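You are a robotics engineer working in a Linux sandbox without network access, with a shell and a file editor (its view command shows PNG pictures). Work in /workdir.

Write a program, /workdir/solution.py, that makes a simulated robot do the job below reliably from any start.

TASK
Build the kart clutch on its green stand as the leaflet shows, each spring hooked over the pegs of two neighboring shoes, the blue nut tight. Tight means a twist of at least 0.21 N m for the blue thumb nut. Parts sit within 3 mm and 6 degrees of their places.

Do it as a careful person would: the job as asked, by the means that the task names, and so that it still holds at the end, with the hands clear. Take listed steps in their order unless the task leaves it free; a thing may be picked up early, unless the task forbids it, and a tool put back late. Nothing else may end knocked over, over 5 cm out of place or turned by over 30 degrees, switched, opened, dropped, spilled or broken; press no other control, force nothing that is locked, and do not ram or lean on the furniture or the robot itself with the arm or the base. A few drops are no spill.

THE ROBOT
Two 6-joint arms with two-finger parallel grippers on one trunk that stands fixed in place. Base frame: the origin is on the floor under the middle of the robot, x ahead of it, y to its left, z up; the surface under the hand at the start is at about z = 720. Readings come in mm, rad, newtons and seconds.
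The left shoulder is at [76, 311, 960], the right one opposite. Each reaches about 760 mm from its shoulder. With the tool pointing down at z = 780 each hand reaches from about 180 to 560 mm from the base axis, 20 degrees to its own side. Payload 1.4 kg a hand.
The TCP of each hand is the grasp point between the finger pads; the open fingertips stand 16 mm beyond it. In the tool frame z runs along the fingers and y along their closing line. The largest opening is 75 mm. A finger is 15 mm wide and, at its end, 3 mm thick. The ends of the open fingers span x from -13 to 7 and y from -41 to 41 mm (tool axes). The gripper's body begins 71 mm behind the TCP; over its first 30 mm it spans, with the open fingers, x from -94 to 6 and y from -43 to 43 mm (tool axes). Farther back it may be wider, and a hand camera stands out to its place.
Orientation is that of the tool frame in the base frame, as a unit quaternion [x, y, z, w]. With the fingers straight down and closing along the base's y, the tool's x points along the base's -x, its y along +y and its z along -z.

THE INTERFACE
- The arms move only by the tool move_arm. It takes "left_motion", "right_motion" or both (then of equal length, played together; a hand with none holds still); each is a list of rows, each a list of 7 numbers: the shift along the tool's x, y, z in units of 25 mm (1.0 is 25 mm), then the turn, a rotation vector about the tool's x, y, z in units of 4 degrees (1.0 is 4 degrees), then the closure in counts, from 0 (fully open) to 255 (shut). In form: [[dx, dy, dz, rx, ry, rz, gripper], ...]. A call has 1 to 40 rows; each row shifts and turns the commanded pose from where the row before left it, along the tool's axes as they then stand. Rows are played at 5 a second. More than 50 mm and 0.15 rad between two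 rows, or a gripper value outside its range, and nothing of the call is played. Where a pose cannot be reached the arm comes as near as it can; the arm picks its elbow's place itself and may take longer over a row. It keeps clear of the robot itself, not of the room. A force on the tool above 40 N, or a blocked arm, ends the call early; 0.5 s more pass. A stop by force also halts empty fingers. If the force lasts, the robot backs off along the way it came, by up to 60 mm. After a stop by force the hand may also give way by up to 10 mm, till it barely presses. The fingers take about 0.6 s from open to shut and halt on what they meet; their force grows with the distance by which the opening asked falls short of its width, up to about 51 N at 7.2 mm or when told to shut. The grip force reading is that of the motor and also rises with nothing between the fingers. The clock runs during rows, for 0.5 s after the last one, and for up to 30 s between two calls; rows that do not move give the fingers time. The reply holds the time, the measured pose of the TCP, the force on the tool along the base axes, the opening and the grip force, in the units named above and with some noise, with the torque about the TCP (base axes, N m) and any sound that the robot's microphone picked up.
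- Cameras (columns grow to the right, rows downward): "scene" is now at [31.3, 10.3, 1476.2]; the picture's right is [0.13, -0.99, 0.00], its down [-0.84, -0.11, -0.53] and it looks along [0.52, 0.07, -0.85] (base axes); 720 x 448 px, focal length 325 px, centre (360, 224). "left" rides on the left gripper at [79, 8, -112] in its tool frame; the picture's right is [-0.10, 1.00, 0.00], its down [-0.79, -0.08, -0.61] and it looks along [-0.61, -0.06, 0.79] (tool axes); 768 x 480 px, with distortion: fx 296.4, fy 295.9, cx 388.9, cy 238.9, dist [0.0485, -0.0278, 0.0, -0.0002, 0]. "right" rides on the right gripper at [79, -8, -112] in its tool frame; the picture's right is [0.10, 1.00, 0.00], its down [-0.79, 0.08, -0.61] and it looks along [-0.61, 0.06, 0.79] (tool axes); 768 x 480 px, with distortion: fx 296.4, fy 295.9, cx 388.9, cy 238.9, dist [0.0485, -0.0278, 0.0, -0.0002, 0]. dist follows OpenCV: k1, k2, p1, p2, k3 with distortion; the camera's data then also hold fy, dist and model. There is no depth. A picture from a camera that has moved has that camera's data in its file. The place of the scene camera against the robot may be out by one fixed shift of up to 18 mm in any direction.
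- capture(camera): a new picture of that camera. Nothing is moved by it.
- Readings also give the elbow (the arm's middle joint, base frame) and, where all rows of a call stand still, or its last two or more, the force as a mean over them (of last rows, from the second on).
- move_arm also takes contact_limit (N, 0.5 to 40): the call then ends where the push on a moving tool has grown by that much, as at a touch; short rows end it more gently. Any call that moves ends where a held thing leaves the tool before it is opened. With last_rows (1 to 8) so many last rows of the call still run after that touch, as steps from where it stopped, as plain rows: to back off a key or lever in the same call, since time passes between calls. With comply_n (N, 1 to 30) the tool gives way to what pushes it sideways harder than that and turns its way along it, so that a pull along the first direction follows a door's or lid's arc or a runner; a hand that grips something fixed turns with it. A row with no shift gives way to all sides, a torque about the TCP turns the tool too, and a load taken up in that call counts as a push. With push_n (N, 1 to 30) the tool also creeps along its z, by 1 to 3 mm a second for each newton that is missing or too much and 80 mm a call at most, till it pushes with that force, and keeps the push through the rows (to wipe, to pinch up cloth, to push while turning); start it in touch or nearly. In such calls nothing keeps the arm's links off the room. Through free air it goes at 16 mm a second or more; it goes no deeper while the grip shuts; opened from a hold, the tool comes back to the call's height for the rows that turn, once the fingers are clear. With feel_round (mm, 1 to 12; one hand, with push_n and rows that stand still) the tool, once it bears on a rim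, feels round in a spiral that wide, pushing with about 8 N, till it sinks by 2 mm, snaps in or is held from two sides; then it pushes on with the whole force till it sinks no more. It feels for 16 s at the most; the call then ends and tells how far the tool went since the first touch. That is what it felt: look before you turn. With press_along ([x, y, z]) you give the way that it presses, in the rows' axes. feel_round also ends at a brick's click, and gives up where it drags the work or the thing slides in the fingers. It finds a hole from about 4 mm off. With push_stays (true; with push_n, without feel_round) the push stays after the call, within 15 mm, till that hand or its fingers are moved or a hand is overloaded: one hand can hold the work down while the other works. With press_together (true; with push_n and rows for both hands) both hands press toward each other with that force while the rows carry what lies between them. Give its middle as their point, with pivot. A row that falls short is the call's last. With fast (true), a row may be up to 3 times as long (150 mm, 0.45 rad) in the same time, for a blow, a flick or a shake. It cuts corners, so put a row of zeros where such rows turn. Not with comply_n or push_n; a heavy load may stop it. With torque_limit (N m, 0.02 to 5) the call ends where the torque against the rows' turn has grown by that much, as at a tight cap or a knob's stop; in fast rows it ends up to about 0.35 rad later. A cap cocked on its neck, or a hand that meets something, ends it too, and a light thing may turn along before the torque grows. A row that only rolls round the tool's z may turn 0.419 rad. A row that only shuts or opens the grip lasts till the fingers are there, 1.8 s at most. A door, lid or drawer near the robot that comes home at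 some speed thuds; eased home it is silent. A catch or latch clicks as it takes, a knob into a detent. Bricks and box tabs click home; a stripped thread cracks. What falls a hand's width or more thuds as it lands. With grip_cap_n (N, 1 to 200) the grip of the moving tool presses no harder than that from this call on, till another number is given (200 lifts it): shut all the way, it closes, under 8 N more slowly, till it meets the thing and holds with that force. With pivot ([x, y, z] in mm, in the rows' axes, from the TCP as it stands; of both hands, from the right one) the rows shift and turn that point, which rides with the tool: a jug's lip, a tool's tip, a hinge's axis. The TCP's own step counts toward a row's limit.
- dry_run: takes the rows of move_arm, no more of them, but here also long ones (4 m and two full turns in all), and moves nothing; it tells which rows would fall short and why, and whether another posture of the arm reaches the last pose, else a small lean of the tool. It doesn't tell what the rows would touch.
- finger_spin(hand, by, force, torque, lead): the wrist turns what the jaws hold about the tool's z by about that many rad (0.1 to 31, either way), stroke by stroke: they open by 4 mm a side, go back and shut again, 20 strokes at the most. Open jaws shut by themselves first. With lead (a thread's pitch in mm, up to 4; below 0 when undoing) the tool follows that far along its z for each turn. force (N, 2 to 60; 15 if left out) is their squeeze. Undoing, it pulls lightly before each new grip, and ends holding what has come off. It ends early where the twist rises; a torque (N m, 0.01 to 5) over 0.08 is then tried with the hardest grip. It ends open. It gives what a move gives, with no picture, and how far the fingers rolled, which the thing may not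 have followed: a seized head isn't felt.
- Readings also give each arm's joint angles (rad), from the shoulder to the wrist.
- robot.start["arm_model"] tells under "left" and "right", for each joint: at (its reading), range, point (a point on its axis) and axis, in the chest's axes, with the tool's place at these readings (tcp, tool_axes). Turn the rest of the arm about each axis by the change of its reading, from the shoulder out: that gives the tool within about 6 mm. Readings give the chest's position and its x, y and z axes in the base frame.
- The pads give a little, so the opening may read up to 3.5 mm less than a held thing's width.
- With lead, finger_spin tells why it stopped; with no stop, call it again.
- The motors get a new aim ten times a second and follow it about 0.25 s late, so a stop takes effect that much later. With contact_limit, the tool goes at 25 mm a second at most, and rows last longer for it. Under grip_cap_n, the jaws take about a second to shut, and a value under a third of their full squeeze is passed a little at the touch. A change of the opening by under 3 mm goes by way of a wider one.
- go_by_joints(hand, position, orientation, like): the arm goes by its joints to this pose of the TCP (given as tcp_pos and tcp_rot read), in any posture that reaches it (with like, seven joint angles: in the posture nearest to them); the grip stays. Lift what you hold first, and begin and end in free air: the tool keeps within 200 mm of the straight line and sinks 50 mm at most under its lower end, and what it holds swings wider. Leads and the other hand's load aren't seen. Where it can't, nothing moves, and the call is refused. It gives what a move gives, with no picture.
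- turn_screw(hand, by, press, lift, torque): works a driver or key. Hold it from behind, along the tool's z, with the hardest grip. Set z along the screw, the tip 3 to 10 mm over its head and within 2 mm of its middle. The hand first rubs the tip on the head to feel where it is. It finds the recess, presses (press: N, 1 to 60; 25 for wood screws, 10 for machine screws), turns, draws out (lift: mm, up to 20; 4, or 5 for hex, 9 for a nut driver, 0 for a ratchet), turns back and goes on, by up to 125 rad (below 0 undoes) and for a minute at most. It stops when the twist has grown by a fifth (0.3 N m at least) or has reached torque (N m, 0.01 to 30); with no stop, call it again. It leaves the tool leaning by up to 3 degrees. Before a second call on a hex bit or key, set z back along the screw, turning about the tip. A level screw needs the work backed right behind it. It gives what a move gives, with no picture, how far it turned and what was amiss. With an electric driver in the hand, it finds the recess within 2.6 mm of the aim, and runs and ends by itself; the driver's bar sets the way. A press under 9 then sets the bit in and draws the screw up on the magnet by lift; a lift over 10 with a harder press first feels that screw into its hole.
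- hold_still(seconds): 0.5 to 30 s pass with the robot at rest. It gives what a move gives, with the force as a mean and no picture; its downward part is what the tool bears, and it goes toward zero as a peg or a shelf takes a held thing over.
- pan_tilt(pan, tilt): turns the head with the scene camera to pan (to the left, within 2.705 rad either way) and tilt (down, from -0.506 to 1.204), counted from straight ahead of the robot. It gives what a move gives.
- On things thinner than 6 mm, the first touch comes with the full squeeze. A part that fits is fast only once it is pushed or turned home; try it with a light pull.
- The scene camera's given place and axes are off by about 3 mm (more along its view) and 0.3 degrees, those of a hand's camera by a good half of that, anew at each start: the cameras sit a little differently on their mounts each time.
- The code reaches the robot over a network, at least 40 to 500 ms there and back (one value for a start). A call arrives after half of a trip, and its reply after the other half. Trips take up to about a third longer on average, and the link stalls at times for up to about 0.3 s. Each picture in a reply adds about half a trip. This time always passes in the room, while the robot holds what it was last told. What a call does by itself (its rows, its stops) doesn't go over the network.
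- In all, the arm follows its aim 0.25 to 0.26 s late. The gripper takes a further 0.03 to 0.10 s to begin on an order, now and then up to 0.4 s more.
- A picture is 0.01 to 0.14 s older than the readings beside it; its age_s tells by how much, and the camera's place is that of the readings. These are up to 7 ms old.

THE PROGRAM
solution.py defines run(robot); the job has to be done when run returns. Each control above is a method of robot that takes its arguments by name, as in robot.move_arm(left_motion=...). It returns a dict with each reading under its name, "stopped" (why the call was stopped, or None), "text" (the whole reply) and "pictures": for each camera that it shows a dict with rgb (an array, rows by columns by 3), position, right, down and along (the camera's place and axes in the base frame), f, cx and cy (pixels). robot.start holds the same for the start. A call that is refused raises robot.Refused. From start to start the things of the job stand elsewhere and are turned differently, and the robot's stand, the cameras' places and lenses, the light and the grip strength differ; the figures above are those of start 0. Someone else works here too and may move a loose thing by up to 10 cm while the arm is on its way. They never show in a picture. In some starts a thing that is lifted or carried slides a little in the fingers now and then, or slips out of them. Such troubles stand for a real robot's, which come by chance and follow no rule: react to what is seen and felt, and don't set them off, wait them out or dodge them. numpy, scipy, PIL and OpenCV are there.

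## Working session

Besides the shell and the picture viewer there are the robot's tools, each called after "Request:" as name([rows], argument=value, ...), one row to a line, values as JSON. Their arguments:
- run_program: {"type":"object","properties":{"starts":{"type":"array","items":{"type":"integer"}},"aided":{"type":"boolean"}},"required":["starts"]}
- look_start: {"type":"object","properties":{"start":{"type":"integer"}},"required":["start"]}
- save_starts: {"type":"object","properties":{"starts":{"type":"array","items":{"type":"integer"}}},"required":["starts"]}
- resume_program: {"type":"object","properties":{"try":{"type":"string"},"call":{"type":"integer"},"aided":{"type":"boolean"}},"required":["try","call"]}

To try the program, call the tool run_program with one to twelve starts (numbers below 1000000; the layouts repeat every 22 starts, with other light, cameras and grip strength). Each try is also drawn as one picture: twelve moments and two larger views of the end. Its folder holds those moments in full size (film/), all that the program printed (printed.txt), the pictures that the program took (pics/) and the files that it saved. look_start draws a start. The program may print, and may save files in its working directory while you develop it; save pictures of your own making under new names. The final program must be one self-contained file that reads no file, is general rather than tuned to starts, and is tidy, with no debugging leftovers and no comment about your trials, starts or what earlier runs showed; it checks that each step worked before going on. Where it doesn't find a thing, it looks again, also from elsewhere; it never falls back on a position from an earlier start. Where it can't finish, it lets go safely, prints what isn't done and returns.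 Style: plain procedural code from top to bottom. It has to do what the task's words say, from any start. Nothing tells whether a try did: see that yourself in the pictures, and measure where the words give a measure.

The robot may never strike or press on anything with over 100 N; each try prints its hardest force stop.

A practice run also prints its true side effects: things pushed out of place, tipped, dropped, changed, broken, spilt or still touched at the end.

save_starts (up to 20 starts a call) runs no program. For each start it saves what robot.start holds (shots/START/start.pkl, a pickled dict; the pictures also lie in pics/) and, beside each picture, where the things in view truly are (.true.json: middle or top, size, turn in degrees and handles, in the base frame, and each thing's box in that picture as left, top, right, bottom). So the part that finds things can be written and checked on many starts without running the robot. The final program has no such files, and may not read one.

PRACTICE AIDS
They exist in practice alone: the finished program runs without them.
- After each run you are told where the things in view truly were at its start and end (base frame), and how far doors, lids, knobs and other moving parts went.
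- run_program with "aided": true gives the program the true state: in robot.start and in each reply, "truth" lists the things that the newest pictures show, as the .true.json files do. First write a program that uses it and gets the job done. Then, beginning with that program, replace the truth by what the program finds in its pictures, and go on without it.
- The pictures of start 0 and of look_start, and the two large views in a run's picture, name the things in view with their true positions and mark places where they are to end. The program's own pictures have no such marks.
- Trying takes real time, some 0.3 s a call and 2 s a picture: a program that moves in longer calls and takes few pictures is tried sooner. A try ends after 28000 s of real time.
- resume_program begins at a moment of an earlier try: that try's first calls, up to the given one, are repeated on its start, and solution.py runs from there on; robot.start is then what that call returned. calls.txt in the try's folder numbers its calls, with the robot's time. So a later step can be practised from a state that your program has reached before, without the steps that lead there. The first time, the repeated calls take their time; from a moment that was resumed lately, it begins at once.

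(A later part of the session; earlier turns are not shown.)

```bash
cd /workdir && ls && wc -l src/*.py && cat mk.sh && cat src/act.py
```

```text
__pycache__
ba0.py
ba1.py
ba2.py
ba3.py
ba4.py
crop.py
dev.py
dims.py
dims2.py
g
kin0.py
lg.py
meas.py
mk.sh
pics
plot.py
runs
shots
solution.py
src
start0
sub.py
t1.py
t10.py
t11.py
t12.py
t13.py
t14.py
t15.py
t16.py
t17.py
t18.py
t19.py
t2.py
t20.py
t21.py
t22.py
t3.py
t30.py
t31.py
t32.py
t33.py
t34.py
t35.py
t36.py
t37.py
t38.py
t39.py
t4.py
t40.py
t41.py
t42.py
t43.py
t44.py
t45.py
t46.py
t47.py
t48.py
t49.py
t5.py
t6.py
t7.py
t8.py
t9.py
tl.py
v
   284 src/act.py
   203 src/cal.py
    64 src/dbg.py
    22 src/e1.py
    20 src/e2.py
    14 src/e3.py
    30 src/e4.py
    21 src/e5.py
    59 src/e6.py
    88 src/find.py
    32 src/hand.py
    96 src/job.py
   125 src/kin.py
   129 src/know.py
   202 src/mot.py
   204 src/plan.py
   164 src/see.py
    94 src/shape.py
    40 src/x1.py
    32 src/x2.py
    45 src/x3.py
    57 src/x4.py
    33 src/x_common.py
  2058 total
#!/usr/bin/env python3
# mk.sh [final] [stop=kind] [resume=run:call] [extra=file]
import sys,pickle,py_compile
opt=dict((a.split('=')+[''])[:2] for a in sys.argv[1:])
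parts=[open(f'/workdir/src/{n}.py').read().strip('\n') for n in 'kin cal shape hand see find mot know plan act job'.split() if __import__('os').path.exists(f'/workdir/src/{n}.py')]
if 'extra' in opt: parts.append(open(f"/workdir/src/{opt['extra']}.py").read())
s='\n\n\n'.join(parts)+'\n'
if 'final' in opt:
    out=[]
    for l in s.split('\n'):
        if l.endswith('#D'): continue
        out.append(l[4:-len('  #U')] if l.endswith('  #U') else l)
    s='\n'.join(out)
else:
    s+='\n\n'+open('/workdir/src/dbg.py').read()+f"STOP_AT={opt.get('stop')!r}\n"
    if 'resume' in opt:
        r,c=opt['resume'].split(':');cks=pickle.load(open(f'/workdir/runs/{r}/dev.pkl','rb'))[0]
        s+='RESUME=%r\n'%[k for k in cks if pickle.loads(k)[0]==int(c)]
open('/workdir/solution.py','w').write(s);py_compile.compile('/workdir/solution.py',doraise=True)
def carried(hand):
    """The held part where the arm has it now."""
    arm = W.arm[hand]
    arm.held.T = tool(hand) @ inv(arm.grasp)
    return arm.held


def headroom(hand, poses, gap=18.0):
    """How far each pose has to rise for the hand and its load to pass over all things near."""
    arm = W.arm[hand]
    points = np.vstack(gripper_corners(75) + ([apply(inv(arm.grasp), arm.held.shape.tops * [1, 1, 0])] if arm.held else []))
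    tops = np.vstack([apply(part.T, part.shape.tops) for part in W.things])
    needs = []
    for T in poses:
        p = apply(T, points)
        near = tops[np.linalg.norm(tops[:, :2] - T[:2, 3], axis=1) < 260]
        needs.append(np.where(cdist(p[:, :2], near[:, :2]) < 50, near[:, 2], TABLE).max(1, initial=TABLE + 38) + gap - p[:, 2])
    return np.maximum(np.max(needs, 1), [max(0, 10 - above_base(T)) for T in poses])


def travel(hand, T):
    """Goes straight up, across over all things, and stops above a pose, as low as is safe. An empty hand opens on the way."""
    arm = W.arm[hand]
    for other in SIDE:
        if other != hand:
            park(other)
    arm.parked = False
    start = tool(hand)
    a, b = (shifted(P, rise * UP) for P, rise in zip((start, T), headroom(hand, (start, T))))
    poses = [a] + [true_tool(hand, q) for q in joint_path(hand, angles(hand, a), angles(hand, b), 40)]
    k = np.arange(len(poses))
    rises = (headroom(hand, poses) - 22 * np.maximum(0, abs(k[:, None] - k) - 1)).max(1)
    poses = [shifted(P, max(rise, 0) * UP) for P, rise in zip(poses, rises)]
    up = line(hand, start, poses[0], 30)
    across = [angles(hand, P) for P in poses[1:]] + (line(hand, poses[-1], b, 25) if rises[-1] > 3 else [])
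    if arm.grip and not arm.held:
        drive(hand, up)
        up, arm.grip = [], 0.0
    if not drive(hand, up + across):
        raise Setback("the arm was stopped on its way")


def park(hand):
    if not W.arm[hand].parked:
        travel(hand, true_tool(hand, posture(hand, *PARK)))
        W.arm[hand].parked = True


def view_pose(hand, target, distance, azimuth, tilt):
    R = tool_axes(azimuth, tilt)
    return pose(R, target - R @ apply(W.mount[hand], unit([0, -0.35, 1]) * distance))


def inspect(target, distance):
    """Yields pictures of a place from as steeply above as the arms can get, each from another side."""
    views = []
    for hand, azimuth, tilt in itertools.product(SIDE, AROUND[::2], TILTS[:-2]):
        T = view_pose(hand, target, distance, azimuth, tilt)
        cost = strain(hand, T) + 3 * tilt + 0.5 * W.arm[hand].parked
        if cost < math.inf and not W.arm[hand].held:
            views.append((cost, hand, T, unit(apply(T, W.mount[hand][:3, 3]) - target)))
    while views:
        _, hand, T, way = min(views, key=lambda view: view[0])
        travel(hand, T)
        yield shoot(hand)
        views = [(cost + 3 * (other != hand), other, T, w) for cost, other, T, w in views if w @ way < 0.88]


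def missing(part):
    """Marks a loose thing's place as unknown."""
    part.sure, W.last_seen = part.kind == "stand", middle(part)
    return Setback("the %s is not where it was" % part.kind)


def orient(part):
    """Looks closely at the stand or the plate to see on which side its flat is."""
    for k, shot in enumerate(inspect(apply(part.T, [0, 0, part.shape.prisms[2].high]), 150)):
        if part.kind == "stand":
            measure_stand(shot.hand, shot, STEPS[0], 0)
        elif not track(shot, part, 6):
            raise missing(part)
        part.flats += flat_side(shot, part)
        say("flat", part.kind, part.flats, math.degrees(heading(part.T[:, 0])))  #D
        if k > 2 or k and np.diff(np.sort(part.flats))[-1] > 0.15:
            break
    side = np.argmax(part.flats)
    part.T, part.flats, part.oriented = part.T @ turn(QUARTERS[side]), np.roll(part.flats, -side), True


def measure_held(hand, shot):
    """Fits the held part to a picture; if it is not where it was, it may have slid or swung. Tells how well the picture agrees."""
    arm = W.arm[hand]
    snap("held", shot, hand)  #D
    part, T = carried(hand), tool(hand)
    frame = turn(heading(T[:, 1]) - math.pi / 2, apply(T, TIP))
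    spin = 0.03 if KINDS[part.kind].period else 1e-3
    start = search(shot, part, 7, [part.T]) @ inv(part.T)
    move, agree = fit(shot, [thing(part.kind, start @ part.T)], frame, [2.5, 1.0, 0.6, 0.005, 0.01, spin], spread=2.5)
    move = move @ start
    change = inv(frame) @ move @ frame  #D
    say("  held", "%.2f" % agree, change[:3, 3], np.degrees(rotvec(change[:3, :3])), "opening", arm.opening)  #D
    show(shot, [thing(part.kind, move @ part.T)], (), "held %.2f" % agree)  #D
    if agree > 0.3:
        arm.grasp = inv(move @ part.T) @ T
    return agree


def pick(plan):
    """Takes a part from the bench."""
    hand, part = plan.hand, plan.part
    arm = W.arm[hand]

    def grasp_pose(rise):
        return shifted(stance(part) @ grip_pose(plan.grip, plan.way, plan.tilt), rise * UP)

    travel(hand, grasp_pose(30))
    shot = shoot(hand)
    if not track(shot, part, 8):
        raise missing(part)
    for other in without(neighbours(part, 60), *W.built):
        track(shot, other, 0)
    set_grip(hand, plan.grip.width + plan.grip.gape)
    move(hand, grasp_pose(16))
    if not track(shoot(hand), part, 0):
        raise missing(part)
    if plan.grip.touch:
        move(hand, grasp_pose(-2), 5, free=False)
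    else:
        move(hand, grasp_pose(0), 5)
    say("  down", apply(tool(hand), TIP) - apply(grasp_pose(0), TIP))  #D
    set_grip(hand, 0)
    say("  grip", arm.opening, plan.grip.width, W.reply[hand + "_grasp_force"], apply(tool(hand), TIP) - apply(grasp_pose(0), TIP))  #D
    if not -4.5 < arm.opening - plan.grip.width < 2:
        set_grip(hand, plan.grip.width + plan.grip.gape)
        raise missing(part)
    arm.standing, arm.mountable = upright(part), plan.grip.final
    if not arm.standing and part.T[:3, 2] @ tool(hand)[:3, 2] > 0:
        part.T = part.T @ pose(rot([math.pi, 0, 0]), [0, 0, part.shape.height])
    arm.held, arm.hold, arm.tilt, arm.grasp, arm.load = part, plan.grip, plan.tilt, inv(part.T) @ grasp_pose(0), 9.81 * KINDS[part.kind].mass
    W.things = without(W.things, part)
    move(hand, grasp_pose(25), 10)
    measure_held(hand, shoot(hand))


def let_go(hand, opening):
    arm = W.arm[hand]
    part = carried(hand)
    arm.held, arm.load = None, 0.0
    W.things.append(part)
    set_grip(hand, opening)
    return part


def set_down(hand, T):
    """Puts the held part on the bench."""
    arm = W.arm[hand]
    T = shifted(T, max(0, -arm.hold.floor) * UP)
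    travel(hand, T)
    move(hand, shifted(T, 6 * UP))
    move(hand, shifted(T, -2.5 * UP), 5, free=False)
    say("  set down", apply(tool(hand), TIP) - apply(T, TIP))  #D
    part = let_go(hand, arm.hold.width + 12)
    if upright(part):
        part.T = turn(heading(part.T[:, 0]), np.r_[part.T[:2, 3], TABLE])
    move(hand, shifted(T, 25 * UP), 10)


def adjust(shot, group, sigma, others, turns=(0,)):
    """Fits mounted parts, as one, within the play of the first of them. Tells how well the picture agrees."""
    frame, best = group[0].T, (np.eye(4), 0.0)
    for a in turns:
        start = frame @ turn(a) @ inv(frame)
        move, agree = fit(shot, [thing(part.kind, start @ part.T) for part in group], start @ frame, sigma, without(others, *group), 2.0)
        best = (move @ start, agree) if agree > best[1] else best
    change = inv(frame) @ best[0] @ frame  #D
    say("    adjust", group[0].kind, "%.2f" % best[1], change[:3, 3], "%.1f" % math.degrees(heading(change[:, 0])))  #D
    if best[1] > 0.3:
        for part in group:
            part.T = best[0] @ part.T
    return best[1]


def mounted(*kinds):
    return [part for part in W.built if part.kind in kinds]


def measure_stand(hand, shot, this, place):
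    """Fits the stand with all that is on it to a picture, then the parts that carry a seat. Tells how well the picture agrees."""
    snap("stand", shot, hand, this.kind, place)  #D
    stand = W.built[0]
    others = ([carried(hand)] if W.arm[hand].held else []) + without(neighbours(stand, 120), *W.built)
    frame = turn(heading(stand.T[:, 0]), apply(stand.T, [0, 0, 60]))
    level = shifted(frame, -60 * UP) @ inv(stand.T)
    move, agree = fit(shot, [thing(part.kind, level @ part.T) for part in W.built], frame, [3, 3, 1.5, 0.004, 0.004, 0.01], others, 4.0)
    if agree > 0.25:
        for part in W.built:
            part.T = move @ level @ part.T
    change = inv(frame) @ move @ frame  #D
    say("  stand", "%.2f" % agree, stand.T[:3, 3], change[:3, 3], np.degrees(rotvec(change[:3, :3])))  #D
    if mounted("plate") and this.kind in ("plate", "shoe", "weight", "spring"):
        adjust(shot, mounted("plate", "shoe", "weight", "spring"), [0.3, 0.3, 0.2, 1e-3, 1e-3, 0.02], others + W.built, np.radians([0, -2, 2, -4, 4, -6, 6][:7 if this.kind == "plate" else 3]))
        for shoe in mounted("shoe"):
            if (shoe.place - place) % 4 < (2 if this.kind == "spring" else 1):
                adjust(shot, [shoe] + [part for part in mounted("weight") if part.place == shoe.place], [0.8, 0.8, 0.15, 1e-3, 1e-3, 0.03], others + W.built)
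    show(shot, W.built, others, "stand %.2f" % agree, 640)  #D
    return agree


def goal(plan, rise, aside=(0, 0), spin=0.0):
    """The tool's pose that has the held part so far above its seat."""
    return shifted(seat_pose(plan.step, plan.place) @ turn(plan.turn + spin), np.r_[aside, rise]) @ W.arm[plan.hand].grasp


def offset(plan):
    return carried(plan.hand).T[:3, 3] - seat_pose(plan.step, plan.place)[:3, 3]


def look(plan):
    shot = shoot(plan.hand)
    measure_stand(plan.hand, shot, plan.step, plan.place)
    measure_held(plan.hand, shot)


def approach(plan):
    """Brings the held part to just above where it has to go on."""
    travel(plan.hand, goal(plan, plan.step.depth + 5))
    for rise in (16, 5):
        move(plan.hand, goal(plan, plan.step.depth + rise), 8)
        look(plan)


def engage(plan):
    """Lowers the held part until it goes on; where it bears on a rim, lifts it and tries a little to the side."""
    hand, depth = plan.hand, plan.step.depth
    for k in range(24):
        aside = 0.4 * math.sqrt(k) * np.array([math.cos(2.4 * k), math.sin(2.4 * k)])
        if k:
            move(hand, goal(plan, depth + 12, aside), 8, free=False)
            move(hand, goal(plan, depth + 4, aside), 3)
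        if k % 3 == 2:
            look(plan)
        before = offset(plan) - depth * UP  #D
        move(hand, goal(plan, depth - min(12, depth + 6), aside), 3, free=False)
        say("  peck", aside, before, offset(plan) - depth * UP)  #D
        if offset(plan)[2] < max(depth - 6, 1.5):
            return True
    return False


def slide(plan):
    """Slides the held part down to its seat, rocking it where it sticks."""
    for _ in range(4):
        move(plan.hand, goal(plan, plan.drop or -6), 6, free=False)
        here = offset(plan)[2]
        say("  slid", offset(plan), plan.drop)  #D
        if here < plan.drop + 2.5:
            return True
        drive(plan.hand, [angles(plan.hand, goal(plan, here - 8, 4 * np.array([math.cos(a), math.sin(a)]))) for a in np.arange(14) * 0.9], free=False)
        say("  wiggled", offset(plan))  #D
    return False


def mount(plan):
    """Brings the held part to its seat, lets go of it and checks that it sits there."""
    hand, this = plan.hand, plan.step
    arm = W.arm[hand]
    approach(plan)
    if not (engage(plan) and slide(plan)):
        move(hand, goal(plan, this.depth + 25), 8, free=False)
        arm.mountable = False
        for part in (arm.held, W.built[0]) if this.kind == "plate" else ():
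            part.oriented, part.flats[0] = False, part.flats[0] - 0.15
        raise Setback("the %s does not go on" % this.kind)
    look(plan)  #D
    part = let_go(hand, arm.hold.width + 5)
    part.T, part.place = seat_pose(this, plan.place) @ turn(plan.turn), plan.place
    W.built.append(part)
    move(hand, shifted(tool(hand), 25 * UP), 10, free=False)
    shot = shoot(hand)
    measure_stand(hand, shot, this, plan.place)
    snap("seated", shot, hand)  #D
    move_, agree = fit(shot, [part], pose(None, middle(part)), [1, 1, 1, 1e-3, 1e-3, 0.03], without(W.built, part), 2.0)  #D
    say("  seated %.2f" % agree, apply(move_, middle(part)) - middle(part))  #D
    show(shot, [thing(part.kind, move_ @ part.T)], without(W.built, part), "seated %s %.2f" % (part.kind, agree))  #D
```

```bash
cd /workdir && cat src/job.py && cat src/e6.py 2>/dev/null || cat e6.py
```

```text
def lacking():
    """How many things of each kind have no known place."""
    known = [part.kind for part in W.things if part.sure] + [arm.held.kind for arm in W.arm.values() if arm.held]
    return {name: sort.count - known.count(name) for name, sort in KINDS.items() if sort.count > known.count(name)}


def wide_views():
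    """Yields pictures of the bench: from the head, then from the hands, first of where a thing was last seen."""
    for hand in SIDE:
        park(hand)
    yield shoot("scene")
    if W.last_seen is not None:
        yield from itertools.islice(inspect(np.r_[W.last_seen[:2], TABLE], 280), 3)
    for hand, view in itertools.product(SIDE, SURVEY):
        if not W.arm[hand].held:
            travel(hand, true_tool(hand, posture(hand, *view)))
            yield shoot(hand)


def seek(name):
    """Looks for the things whose places are not known, until one of this kind is found."""
    known, false = lacking().get(name, 0), []
    for shot in wide_views():
        for part in spot(shot, lacking(), [part for part in W.things if part.sure] + false)[0]:
            W.things = [other for other in W.things if other.sure or other.kind != part.kind] + [part]
            shots = list(itertools.islice(inspect(middle(part), 190), 2))
            if shots:
                locate(shots, part, 15)
            say("seek", part.kind, part.T[:3, 3], part.sure)  #D
            false += [part] * (not part.sure)
        if lacking().get(name, 0) < known:
            W.things = [part for part in W.things if part.sure or part.kind in lacking()]
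            return
    raise Setback("the %s cannot be found" % name)


def deliver(hand, seats):
    """Mounts the held part, or sets it down where it can be taken better."""
    arm = W.arm[hand]
    plan = mounting(hand, arm.hold, arm.grasp, seats) if arm.mountable else SimpleNamespace(cost=math.inf)
    if plan.cost + (arm.tilt / 0.6) ** 2 < 6 + 2 * W.relays:
        say("mount", arm.held.kind, plan.place, "cost %.1f" % plan.cost, "psi %.0f" % (math.degrees(heading(goal(plan, 0)[:, 1])) - 90))  #D
        start_nut(plan) if plan.step.kind == "nut" else mount(plan)
        W.relays = 0
    else:
        say("relay", arm.held.kind, plan.cost)  #D
        W.relays += 1
        set_down(hand, relay(hand, seats))


def advance(this):
    """Does the next thing that a step of the leaflet needs."""
    holding = [hand for hand, arm in W.arm.items() if arm.held]
    parts = [part for part in without(W.things, *W.built) if part.kind == this.kind]
    if holding:
        deliver(holding[0], open_seats(this))
    elif this.kind in lacking():
        seek(this.kind)
    elif not W.built[0].oriented:
        orient(W.built[0])
    elif this.kind == "plate" and not parts[0].oriented:
        orient(parts[0])
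    else:
        plan = choose([part for part in parts if part.sure], open_seats(this))
        if not plan.hand:
            raise missing(parts[0])
        say("pick", this.kind, plan.part.T[:3, 3], plan.hand, "w", plan.grip.width, "tilt %.0f way %.0f cost %.1f" % (math.degrees(plan.tilt), math.degrees(plan.way), plan.cost))  #D
        pick(plan)


def begin(robot):
    wake(robot)
    shots = survey()
    robot.pan_tilt(pan=0.1, tilt=1.0)
    first_look(shots, shoot("scene"))
    W.built = W.things[:1]


def build(steps):
    for this in steps:
        setbacks = 0
        while open_seats(this):
            checkpoint(this)  #D
            try:
                advance(this)
            except Setback as trouble:
                say("SETBACK", trouble)  #D
                setbacks += 1
                if setbacks > 2 + len(this.places):
                    raise


def run(robot):
    robot = harness(robot)  #D
    begin(robot)
    build(STEPS)
def stroke_range(hand, G, centre):
    """The turn at which a stroke about an upright axis best begins, and how long it can be."""
    costs = np.array([strain(hand, turn(-a, centre) @ G) for a in AROUND])
    options = [(np.roll(costs, -k)[:n + 1].max() - 0.4 * n, -AROUND[k], AROUND[n]) for k in range(len(AROUND)) for n in range(2, 9)]
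    return min(options)


def report(hand, plan, label):
    shot = shoot(hand); snap("nut", shot, hand)
    r = W.reply
    t = [x for x in (DEV.truth or []) if "nut" in x["name"]]
    say("  NUT", label, offset(plan) if W.arm[hand].held else "", "tq", r[hand + "_wrist_torque"], "open", r[hand + "_opening"], [(x["centre"], x["yaw"], x["tilt"]) for x in t], [l for l in r["text"].split("\n") if not l.startswith(("left_", "right_", "chest", "head", "t:"))])
    show(shot, W.built[:1], (), "nut " + label, 320, 100)


def start_nut(plan):
    hand = plan.hand; arm = W.arm[hand]; nut = arm.held
    seat = seat_pose(plan.step, 0)
    cost, a, length = stroke_range(hand, arm.grasp, seat[:3, 3] + 8 * UP)
    plan.turn = a - heading(seat[:, 0]); say("strokes", cost, math.degrees(a), math.degrees(length))
    approach(plan); report(hand, plan, "hover")
    for k in range(3):
        move(hand, goal(plan, 11 - 8), 3, free=False); report(hand, plan, "down")
        if k < 2: move(hand, goal(plan, 23), 8, free=False); move(hand, goal(plan, 15), 3)
    for k in range(44):
        z = offset(plan)[2]
        if k >= 4: set_grip(hand, 0, grip_cap_n=15)
        q0 = arm.q
        drive(hand, [angles(hand, goal(plan, z - 4, spin=-length * s)) for s in eased(0, length, 1)], free=False)
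        lagged = rotvec(goal(plan, z, spin=-length)[:3, :3].T @ tool(hand)[:3, :3])[2]
        say("  turned lag %.3f" % lagged, offset(plan), W.reply[hand + "_wrist_torque"], W.reply[hand + "_grasp_force"])
        if k < 6 or k % 4 == 0 or abs(lagged) > 0.015: report(hand, plan, "turned %d" % k)
        if abs(lagged) > 0.015 and k > 4: DEV.n += 1
        if DEV.n > 2: break
        z = offset(plan)[2]
        if k < 3:
            move(hand, goal(plan, z + 7, spin=-length), 3, free=False); say("  pulled", offset(plan))
            move(hand, goal(plan, z - 4, spin=-length), 3, free=False); say("  back", offset(plan))
        arm.held = None; arm.load = 0
        set_grip(hand, 46, grip_cap_n=200)
        drive(hand, [angles(hand, goal(plan, z, spin=-length * (1 - s))) for s in eased(0, length, 1)])
        shot = shoot(hand) if k < 6 or k % 2 else None
        if shot:
            p = thing("nut", shifted(seat_pose(plan.step, 0), z * UP)); m, agree = fit(shot, [p], pose(None, middle(p)), [.7, .7, 3, .02, .02, 1e-3], W.built)
            say("  seen %.2f" % agree, (m @ p.T)[:3, 3] - seat_pose(plan.step, 0)[:3, 3], np.degrees(rotvec(m[:3, :3])), [(x["centre"], x["yaw"], x["tilt"]) for x in (DEV.truth or []) if "nut" in x["name"]]); show(shot, [thing("nut", m @ p.T)], (), "nut seen")
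            if agree > .4: z = (m @ p.T)[2, 3] - seat_pose(plan.step, 0)[2, 3]; move(hand, goal(plan, z), 3)
        set_grip(hand, 0, grip_cap_n=15 if k >= 3 else 200); arm.held = nut
    raise SystemExit


def experiment(robot):
    robot = harness(robot)
    begin(robot)
    build(STEPS[-2:] if NUT_ONLY(robot) else STEPS)


def NUT_ONLY(robot):
    return any(abs(robot.start["left_tcp_pos"][0] - x) + abs(robot.start["left_tcp_pos"][1] - y) < 1.0 for x, y in MARKED)
MARKED=[[289.0, 166.8], [270.1, 49.9]]
```

```bash
cd /workdir && cat src/kin.py src/mot.py src/know.py
```

```text
import itertools
import math
from types import SimpleNamespace

import numpy as np
import cv2
from scipy.spatial import ConvexHull
from scipy.spatial.distance import cdist
from scipy.spatial.transform import Rotation

SIDE = {"left": 1.0, "right": -1.0}
LIMITS = np.array([[-2.583, 3.019], [-1.535, 2.059], [0.035, 3.054], [-1.535, 1.535], [0.035, 3.106], [-2.059, 2.059]])
UP = np.array([0.0, 0.0, 1.0])


def unit(v):
    v = np.asarray(v, float)
    return v / np.linalg.norm(v)


def rot(v):
    return cv2.Rodrigues(np.asarray(v, float))[0]


def rotvec(R):
    return Rotation.from_matrix(R).as_rotvec()


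def pose(R=None, p=(0, 0, 0)):
    T = np.eye(4)
    if R is not None:
        T[:3, :3] = R
    T[:3, 3] = p
    return T


def inv(T):
    return np.linalg.inv(T)


def apply(T, pts):
    return np.asarray(pts, float) @ T[:3, :3].T + T[:3, 3]


def shifted(T, by):
    return pose(T[:3, :3], T[:3, 3] + by)


def heading(v):
    return math.atan2(v[1], v[0])


def wrap(a):
    return (a + math.pi) % (2 * math.pi) - math.pi


def geometry(hand):
    s = SIDE[hand]
    points = np.array([[60, 300 * s, 960], [80, 300 * s, 960], [80, 300 * s, 1224], [20, 300 * s, 1469], [20, 300 * s, 1543], [20, 300 * s, 1543]], float)
    axes = np.array([[0, 0, -s], [0, 1, 0], [0, 1, 0], [0, 1, 0], [-s, 0, 0], [0, 1, 0]], float)
    tool = pose(np.array([[1, 0, 0], [0, 0, s], [0, -s, 0]], float).T, [64, 133.7 * s, 1543])
    return points, axes, tool


def chain(hand, q):
    points, axes, tool = geometry(hand)
    T = np.eye(4)
    P, A = [], []
    for p, a, angle in zip(points, axes, q):
        P.append(apply(T, p))
        A.append(T[:3, :3] @ a)
        R = rot(a * angle)
        T = T @ pose(R, p - R @ p)
    return T @ tool, np.array(P), np.array(A)


def fk(hand, q):
    return chain(hand, q)[0]


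def ik(hand, T):
    """Joint angles (elbow up) for a tool pose, or None."""
    s = SIDE[hand]
    w = T[:3, 3] - 44 * T[:3, 0] - 166.3 * T[:3, 2] - [60, 300 * s, 960]
    az = math.atan2(w[1], w[0])
    R = rot([0, 0, -az]) @ T[:3, :3]
    z = R[:, 2]
    q5 = math.acos(np.clip(-s * z[1], -1, 1))
    pitch = math.atan2(z[0], z[2]) % (2 * math.pi)
    r = math.hypot(w[0], w[1]) - 20 - 74 * math.sin(pitch)
    h = w[2] - 74 * math.cos(pitch)
    fore, bend = math.hypot(60, 245), math.atan2(60, 245)
    c = (r * r + h * h - 264 ** 2 - fore ** 2) / (2 * 264 * fore)
    if abs(c) > 1:
        return None
    e = math.acos(c)
    q2 = math.atan2(r, h) - math.atan2(fore * math.sin(e), 264 + fore * math.cos(e))
    q3 = e + bend
    x = rot([s * q5, 0, 0]) @ rot([0, -pitch, 0]) @ R[:, 0]
    return np.array([-s * az, q2, q3, wrap(pitch - q2 - q3), q5, math.atan2(-x[2], x[0])])


def margin(q):
    if q is None:
        return -1.0
    return min(np.min(q - LIMITS[:, 0]), np.min(LIMITS[:, 1] - q), q[2] - 0.42, q[1] + 0.47)


def tool_axes(azimuth, tilt=0.0, roll=0.0):
    """Fingers down, leaning by tilt toward azimuth, camera at the back, then rolled about the fingers."""
    return rot([0, 0, azimuth]) @ rot([0, -tilt, 0]) @ np.diag([-1.0, 1.0, -1.0]) @ rot([0, 0, roll])


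def joints(reply, hand):
    return np.delete(np.array(reply[hand + "_joint angles"], float), 2)


def read_pose(reply, hand):
    return pose(Rotation.from_quat(reply[hand + "_tcp_rot"]).as_matrix(), reply[hand + "_tcp_pos"])


def camera_pose(pic):
    R = np.array([pic["right"], pic["down"], pic["along"]], float).T
    u, _, vt = np.linalg.svd(R)
    return pose(u @ vt, pic["position"])
# How far each joint lags behind its command: bare friction, more for each N m that it bears, and the sag for each N m.
FRICTION = np.array([[4.8, 5, 3, 13.5, 11.3, 13.5], [0, 2.4, 3, 9, 13, 0], [0, -0.3, -0.6, 0, -17, 0]]) * 1e-3
STIFFNESS = np.array([80.0, 80, 80, 10, 10, 10])
SURVEY = [(300, 480, 930, -5, 0, 0), (480, 470, 930, 30, -20, 0), (450, 350, 900, 15, 70, 0), (520, 280, 930, 35, 0, 10), (320, 290, 920, -5, -60, 0),
          (400, 150, 900, 5, -90, -10), (500, 80, 930, 30, 10, 0), (300, 60, 920, -5, 30, 10), (380, 100, 880, 20, 80, 0)]
PARK = (220, 560, 960, 0, 0, 0)


class Setback(Exception):
    """A step did not work out; the job looks again and has another go."""


def counts(opening):
    return float(np.clip(255 * (1 - opening / 75), 0, 255))


def read_joints(reply, hand):
    """The motor angles, sharpened by the finer reading of the tool's place."""
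    q = joints(reply, hand)
    T, P, A = chain(hand, q)
    seen = read_pose(reply, hand)
    J = np.vstack([np.eye(6) / 7e-4, np.cross(A, T[:3, 3] - P).T / 0.1, A.T / 1e-3])
    r = np.r_[np.zeros(6), (seen[:3, 3] - T[:3, 3]) / 0.1, rotvec(seen[:3, :3] @ T[:3, :3].T) / 1e-3]
    return q + np.linalg.lstsq(J, r, rcond=None)[0]


def follow(arm, q):
    """Keeps track of the side of its backlash on which each joint rests."""
    arm.slack = np.clip(arm.slack + (q - arm.q) / 2e-3, -1, 1)
    arm.q = q


def note(reply):
    for hand, arm in W.arm.items():
        follow(arm, read_joints(reply, hand))
        arm.opening = reply[hand + "_opening"]
    W.reply = reply
    return reply


def tool(hand):
    return true_tool(hand, W.arm[hand].q, W.arm[hand].slack)


def row(A, B):
    D = inv(A) @ B
    return np.round(np.r_[D[:3, 3] / 25, np.degrees(rotvec(D[:3, :3])) / 4], 3)


def play(hand, aims, **options):
    """Commands a list of joint angles, one a row. Tells whether all of them were played."""
    arm = W.arm[hand]
    rows, last = [], ik(hand, arm.aim)
    for q in aims:
        q = np.clip(q, np.maximum(LIMITS[:, 0] + 0.005, [-9, -9, 0.33, -9, -9, -9]), LIMITS[:, 1] - 0.005)
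        whole = row(arm.aim, fk(hand, q))
        n = max(1, math.ceil(np.linalg.norm(whole[:3]) * 25 / 46), math.ceil(np.radians(np.linalg.norm(whole[3:]) * 4) / 0.138))
        for k in range(1, n + 1):
            step = row(arm.aim, fk(hand, last + (q - last) * k / n))
            rows.append(step.tolist() + [arm.grip])
            arm.aim = arm.aim @ pose(rot(np.radians(4 * step[3:])), 25 * step[:3])
        last = q
    rows += [[0.0] * 6 + [arm.grip]] * 3
    for first in range(0, len(rows), 40):
        reply = note(W.robot.move_arm(**{hand + "_motion": rows[first:first + 40]}, **options))
        stopped = reply["stopped"] or "out of reach" in reply["text"]
        if stopped:
            say("STOP", hand, reply["stopped"], [l for l in reply["text"].split("\n") if not l.startswith(("left_", "right_", "chest", "head", "t:"))])  #D
            arm.aim, arm.doubt = fk(hand, arm.q), 0.6
        if arm.held and arm.opening < max(arm.hold.width - 4.5, 0.45 * arm.hold.width):
            name, arm.held, arm.load, W.last_seen = arm.held.kind, None, 0.0, tool(hand)[:3, 3]
            raise Setback("the %s slipped out of the fingers" % name)
        if stopped:
            return False
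    return True


def lead(hand, path, push):
    """Aims for a path of motor angles: each joint is led by its friction, in the way that it moves, and by its share of load and push."""
    arm = W.arm[hand]
    aims, at = [], arm.q.copy()
    for q in path:
        moves = abs(q - at) > 1.2e-3
        arm.way = np.where(moves, np.sign(q - at), arm.way)
        at = np.where(moves, q, at)
        T, P, A = chain(hand, q + W.model[hand][:6])
        lever = np.cross(A, T[:3, 3] - P)[:, 2] * 1e-3
        torque = gravity_torque(hand, q) - lever * (arm.load - push)
        aims.append(q + arm.way * (arm.friction + FRICTION[1] * abs(torque)) + FRICTION[2] * torque + lever * (arm.load - push) / STIFFNESS)
    return aims


def drive(hand, path, push=0.0, free=True, **options):
    """Follows a path of motor angles. In free air, what is left of the way improves the figures for friction and for the commanded pose."""
    arm = W.arm[hand]
    start = arm.q  #D
    done = play(hand, lead(hand, path, push), **options)
    DRIVES.append((hand, start, path[-1], ik(hand, arm.aim), arm.q, arm.way, arm.load, push, free and done, len(path), arm.friction.copy()))  #D
    if done and free:
        miss = path[-1] - arm.q
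        arm.friction = np.clip(arm.friction + 0.06 * np.clip(miss, -0.005, 0.005) * arm.way, FRICTION[0] - 0.005, FRICTION[0] + 0.005)
        arm.aim, arm.doubt = fk(hand, ik(hand, arm.aim) - arm.doubt * miss / max(1, abs(miss).max() / 0.03)), max(0.2, 0.7 * arm.doubt)
    return done


def eased(length, angle, step):
    """Shares of a way, row by row, that start and end gently."""
    n = math.ceil(max(length / step, angle / 0.125) * 1.25) + 1
    speed = np.minimum(1, np.minimum(np.arange(1, n + 1) / 2, np.arange(n, 0, -1) ** 1.5 / 6))
    return np.cumsum(speed) / speed.sum()


def joint_path(hand, a, b, step=44.0):
    T = [fk(hand, a + (b - a) * k / 4) for k in range(5)]
    length = max(np.linalg.norm(q[:3, 3] - p[:3, 3]) for p, q in zip(T, T[1:])) * 4
    angle = max(np.linalg.norm(rotvec(p[:3, :3].T @ q[:3, :3])) for p, q in zip(T, T[1:])) * 4
    return [a + (b - a) * s for s in eased(length, angle, step)]


def angles(hand, T):
    q = motor_angles(hand, T)
    if margin(q) < -0.06:
        raise Setback("out of reach")
    return q


def line(hand, A, B, step):
    """Motor angles along a straight way between two tool poses."""
    shift, spin = B[:3, 3] - A[:3, 3], rotvec(B[:3, :3] @ A[:3, :3].T)
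    return [angles(hand, pose(rot(spin * s) @ A[:3, :3], A[:3, 3] + shift * s)) for s in eased(np.linalg.norm(shift), np.linalg.norm(spin), step)]


def move(hand, T, step=20.0, **options):
    return drive(hand, line(hand, tool(hand), T, step), **options)


def set_grip(hand, opening, **options):
    arm = W.arm[hand]
    arm.grip = counts(opening)
    note(W.robot.move_arm(**{hand + "_motion": [[0.0] * 6 + [arm.grip]]}, **options))


def posture(hand, x, y, z, tilt, roll, lean):
    s = SIDE[hand]
    R = tool_axes(math.atan2(s * (y - 300), x - 60), math.radians(tilt)) @ rot([math.radians(lean) * s, 0, 0]) @ rot([0, 0, math.radians(roll) * s])
    return ik(hand, pose(R, [x, y * s, z]))


def swing(hand, q):
    return drive(hand, joint_path(hand, W.arm[hand].q, q))


def shoot(camera):
    pic = W.robot.capture(camera=camera)["pictures"][camera]
    K, dist = lens(pic)
    shot = SimpleNamespace(hand=camera, rgb=pic["rgb"], K=K, dist=dist, C=W.head @ camera_pose(pic), given=camera_pose(pic))
    if camera in SIDE:
        arm = W.arm[camera]
        shot.q, shot.slack, shot.scatter, shot.opening = arm.q, arm.slack, np.zeros(6), arm.opening
        if camera not in W.mount:
            return shot
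        shot.C = model_camera(shot)[0]
    return prepare(shot)


def wake(robot):
    W.robot, W.reply, W.mount, W.head, W.things, W.built, W.relays, W.last_seen = robot, robot.start, {}, np.eye(4), [], [], 0, None
    W.model = {hand: MODEL_MEAN.copy() for hand in SIDE}
    W.arm = {}
    for hand in SIDE:
        q = read_joints(robot.start, hand)
        W.arm[hand] = SimpleNamespace(q=q, aim=fk(hand, q), slack=np.zeros(6), way=np.ones(6), friction=FRICTION[0].copy(), doubt=0.4,
                                      grip=0.0, opening=75.0, load=0.0, held=None, parked=True)


def nominal_mount(shots):
    """Where a hand's camera is said to sit on its tool; the places given with its pictures are all out by one shift."""
    tools = [fk(s.hand, s.q) for s in shots]
    A = np.vstack([np.c_[T[:3, :3], np.eye(3)] for T in tools] + [0.15 * np.eye(6)[3:]])
    place = np.linalg.lstsq(A, np.concatenate([s.given[:3, 3] - T[:3, 3] for s, T in zip(shots, tools)] + [np.zeros(3)]), rcond=None)[0][:3]
    return pose(Rotation.from_matrix([T[:3, :3].T @ s.given[:3, :3] for s, T in zip(shots, tools)]).mean().as_matrix(), place)


def survey():
    """Takes pictures of the bench from many postures and calibrates both arms with them."""
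    shots = []
    for hand in SIDE:
        swing(hand, posture(hand, *PARK))
    for hand in SIDE:
        own = []
        for view in SURVEY:
            swing(hand, posture(hand, *view))
            own.append(shoot(hand))
        swing(hand, posture(hand, *PARK))
        W.mount[hand] = nominal_mount(own)
        measure_mount(own)
        for s in own:
            s.C = model_camera(s)[0]
        shots += own
    used = calibrate(shots)
    say("calibrated", used)  #D
    return [prepare(s) for s in shots]
def at_height(xy, z):
    return np.c_[xy, np.full(len(xy), z)]


def middle(part):
    return apply(part.T, [0, 0, part.shape.height / 2])


def upright(part):
    return part.T[2, 2] > 0.9


def without(things, *some):
    return [part for part in things if not any(part is other for other in some)]


def neighbours(part, within):
    return [other for other in without(W.things, part) if np.linalg.norm(middle(other)[:2] - middle(part)[:2]) < within + other.shape.radius]


def ground(xy):
    """The height of what a small thing would rest on at these places: the bench, the board with its ribs, the stand's base."""
    heights = np.zeros(len(xy))
    for base in W.things:
        if base.kind in ("board", "stand"):
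            cell = np.clip(np.round((apply(inv(base.T), at_height(xy, TABLE))[:, :2] + base.shape.half) * 4).astype(int), 0, 8 * base.shape.half - 1)
            heights = np.maximum(heights, base.shape.relief[cell[:, 1], cell[:, 0]])
    return TABLE + heights


def stances(part, floor):
    """The poses in which a thing may rest at about its place, a list for each way to rest."""
    centre = np.r_[middle(part)[:2], floor]
    period = KINDS[part.kind].period
    ways = [[turn(a, centre) for a in np.arange(0, period or 1e-3, min(0.26, 4 / part.shape.radius))]]
    if part.kind in ("weight", "bush"):
        ways.append([turn(a, centre) @ pose(rot([0, math.pi / 2, 0]), [-part.shape.height / 2, 0, part.shape.radius]) for a in np.arange(0, math.pi, 0.2)])
    return ways


def refit(shot, part, others, shift=3.0, height=0.6):
    """A resting thing's pose fitted to a picture, and how well that agrees."""
    spin = 0.1 if KINDS[part.kind].period or not upright(part) else 1e-4
    move, agree = fit(shot, [part], pose(None, middle(part)), [shift, shift, height, 1e-3, 1e-3, spin], others)
    return move @ part.T, agree


def track(shot, part, radius):
    """Follows a thing whose way of resting is known to where a picture shows it. Tells whether it was there."""
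    others = neighbours(part, part.shape.radius + 40)
    T, agree = refit(shot, thing(part.kind, search(shot, part, radius, [part.T], others) if radius else part.T), others)
    show(shot, [thing(part.kind, T)], others, "track %s %.2f" % (part.kind, agree))  #D
    if agree > 0.4:
        part.T = T
    return agree > 0.4


def locate(shots, part, radius):
    """Finds out how a thing rests near its place: it is sought in the first picture and checked in the others."""
    others = neighbours(part, part.shape.radius + 40)
    small, centre = part.shape.radius < 25, middle(part)[:2]
    floors = np.unique(ground(np.vstack([arc(radius + 5, centre), arc(radius / 2, centre), centre]))) if small else [TABLE]
    best = (part.T, 0.0)
    for floor in [z for z in floors if z < TABLE + 20]:
        for poses in stances(part, floor):
            found = thing(part.kind, search(shots[0], thing(part.kind, poses[0]), radius, poses, others))
            found.T, agree = refit(shots[0], found, others)
            agree = np.mean([agree] + [refit(shot, found, others, 2.0)[1] for shot in shots[1:]]) * (1 if upright(found) else 0.9)
            points = apply(found.T, part.shape.points)
            foot = points[points[:, 2] < points[:, 2].min() + 1, :2]
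            if small and ground(np.vstack([foot, foot.mean(0)])).max() != floor:
                agree *= 0.7
            if agree > best[1]:
                best = (found.T, agree)
    show(shots[0], [thing(part.kind, best[0])], others, "%s %.2f" % (part.kind, best[1]))  #D
    part.sure = best[1] > 0.36
    if part.sure:
        part.T = best[0]


def flat_side(shot, part):
    """For each quarter turn of the stand or the plate, how well the picture agrees with the flat of its shaft or bore."""
    scores = []
    for a in QUARTERS:
        trial = thing(part.kind, part.T @ turn(a))
        points, along, at = visible_edges(shot, [trial])
        top = (part.shape.owner[at] == 2) & (part.shape.points[at, 2] == part.shape.prisms[2].high)
        agree = 0.0
        if top.sum() > 15:
            agree = align(shot, lambda move: (points[top], along[top]), pose(None, points[top].mean(0)), [0.4, 0.4, 0.3, 1e-3, 1e-3, 0.01], 1.2)[1]
        scores.append(agree)
        show(shot, [trial], (), "flat %.2f" % agree, around=part.shape.prisms[2].high)  #D
    return np.array(scores)


def best_views(shots, part):
    """The picture that shows a thing whole and largest, and the best one from another side."""
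    def worth(shot):
        uv = np.round(project(shot, at_height(arc(part.shape.radius + 20, middle(part)[:2]), TABLE + 10))).astype(int)
        seen = shot.free[np.clip(uv[:, 1], 0, 479), np.clip(uv[:, 0], 0, 767)].mean() * ~hidden(at_height([middle(part)[:2]], TABLE + 18), shot.C[:3, 3], tall)[0]
        offset = shot.C[:3, 3] - middle(part)
        return seen ** 3 * offset[2] / (offset @ offset)

    tall = [other for other in neighbours(part, 60) if other.shape.height > 30]
    worths = np.array([worth(shot) for shot in shots])
    first, *rest = [shots[k] for k in np.argsort(-worths) if worths[k] >= 0.3 * worths.max()]
    way = unit(first.C[:3, 3] - middle(part))
    return [first] + [shot for shot in rest if unit(shot.C[:3, 3] - middle(part)) @ way < 0.9][:1]


def first_look(shots, scene):
    """Finds all things in the scene picture, measures them in the hands' pictures, and lines the scene camera up with these."""
    wanted = {name: sort.count for name, sort in KINDS.items()}
    W.things, pairs = spot(scene, wanted, [])[0], []
    for part in W.things:
        if part.kind in ("stand", "drum", "plate", "guard", "nut", "spacer"):
            rough = middle(part)[:2]
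            locate(best_views(shots, part)[:1], part, 45)
            pairs += [(rough, middle(part)[:2])] * bool(part.sure)
    A = cv2.estimateAffinePartial2D(*np.float32(pairs).transpose(1, 0, 2).copy(), ransacReprojThreshold=8)[0] if len(pairs) > 2 else None
    if A is not None:
        eye = scene.C[:3, 3]
        target = np.r_[A @ np.r_[eye[:2], 1], TABLE + (eye[2] - TABLE) * math.hypot(*A[:, 0])]
        W.head = turn(heading(A[:, 0]), target) @ pose(None, -eye)
        scene.C = W.head @ scene.C
        say("head", target - eye, math.degrees(heading(A[:, 0])), [round(float(np.linalg.norm(A @ np.r_[a, 1] - b)), 1) for a, b in pairs])  #D
    W.things, W.bench = spot(scene, wanted, [])
    for part in W.things:
        locate(best_views(shots, part), part, 30 if part.kind == "board" else 12)
```

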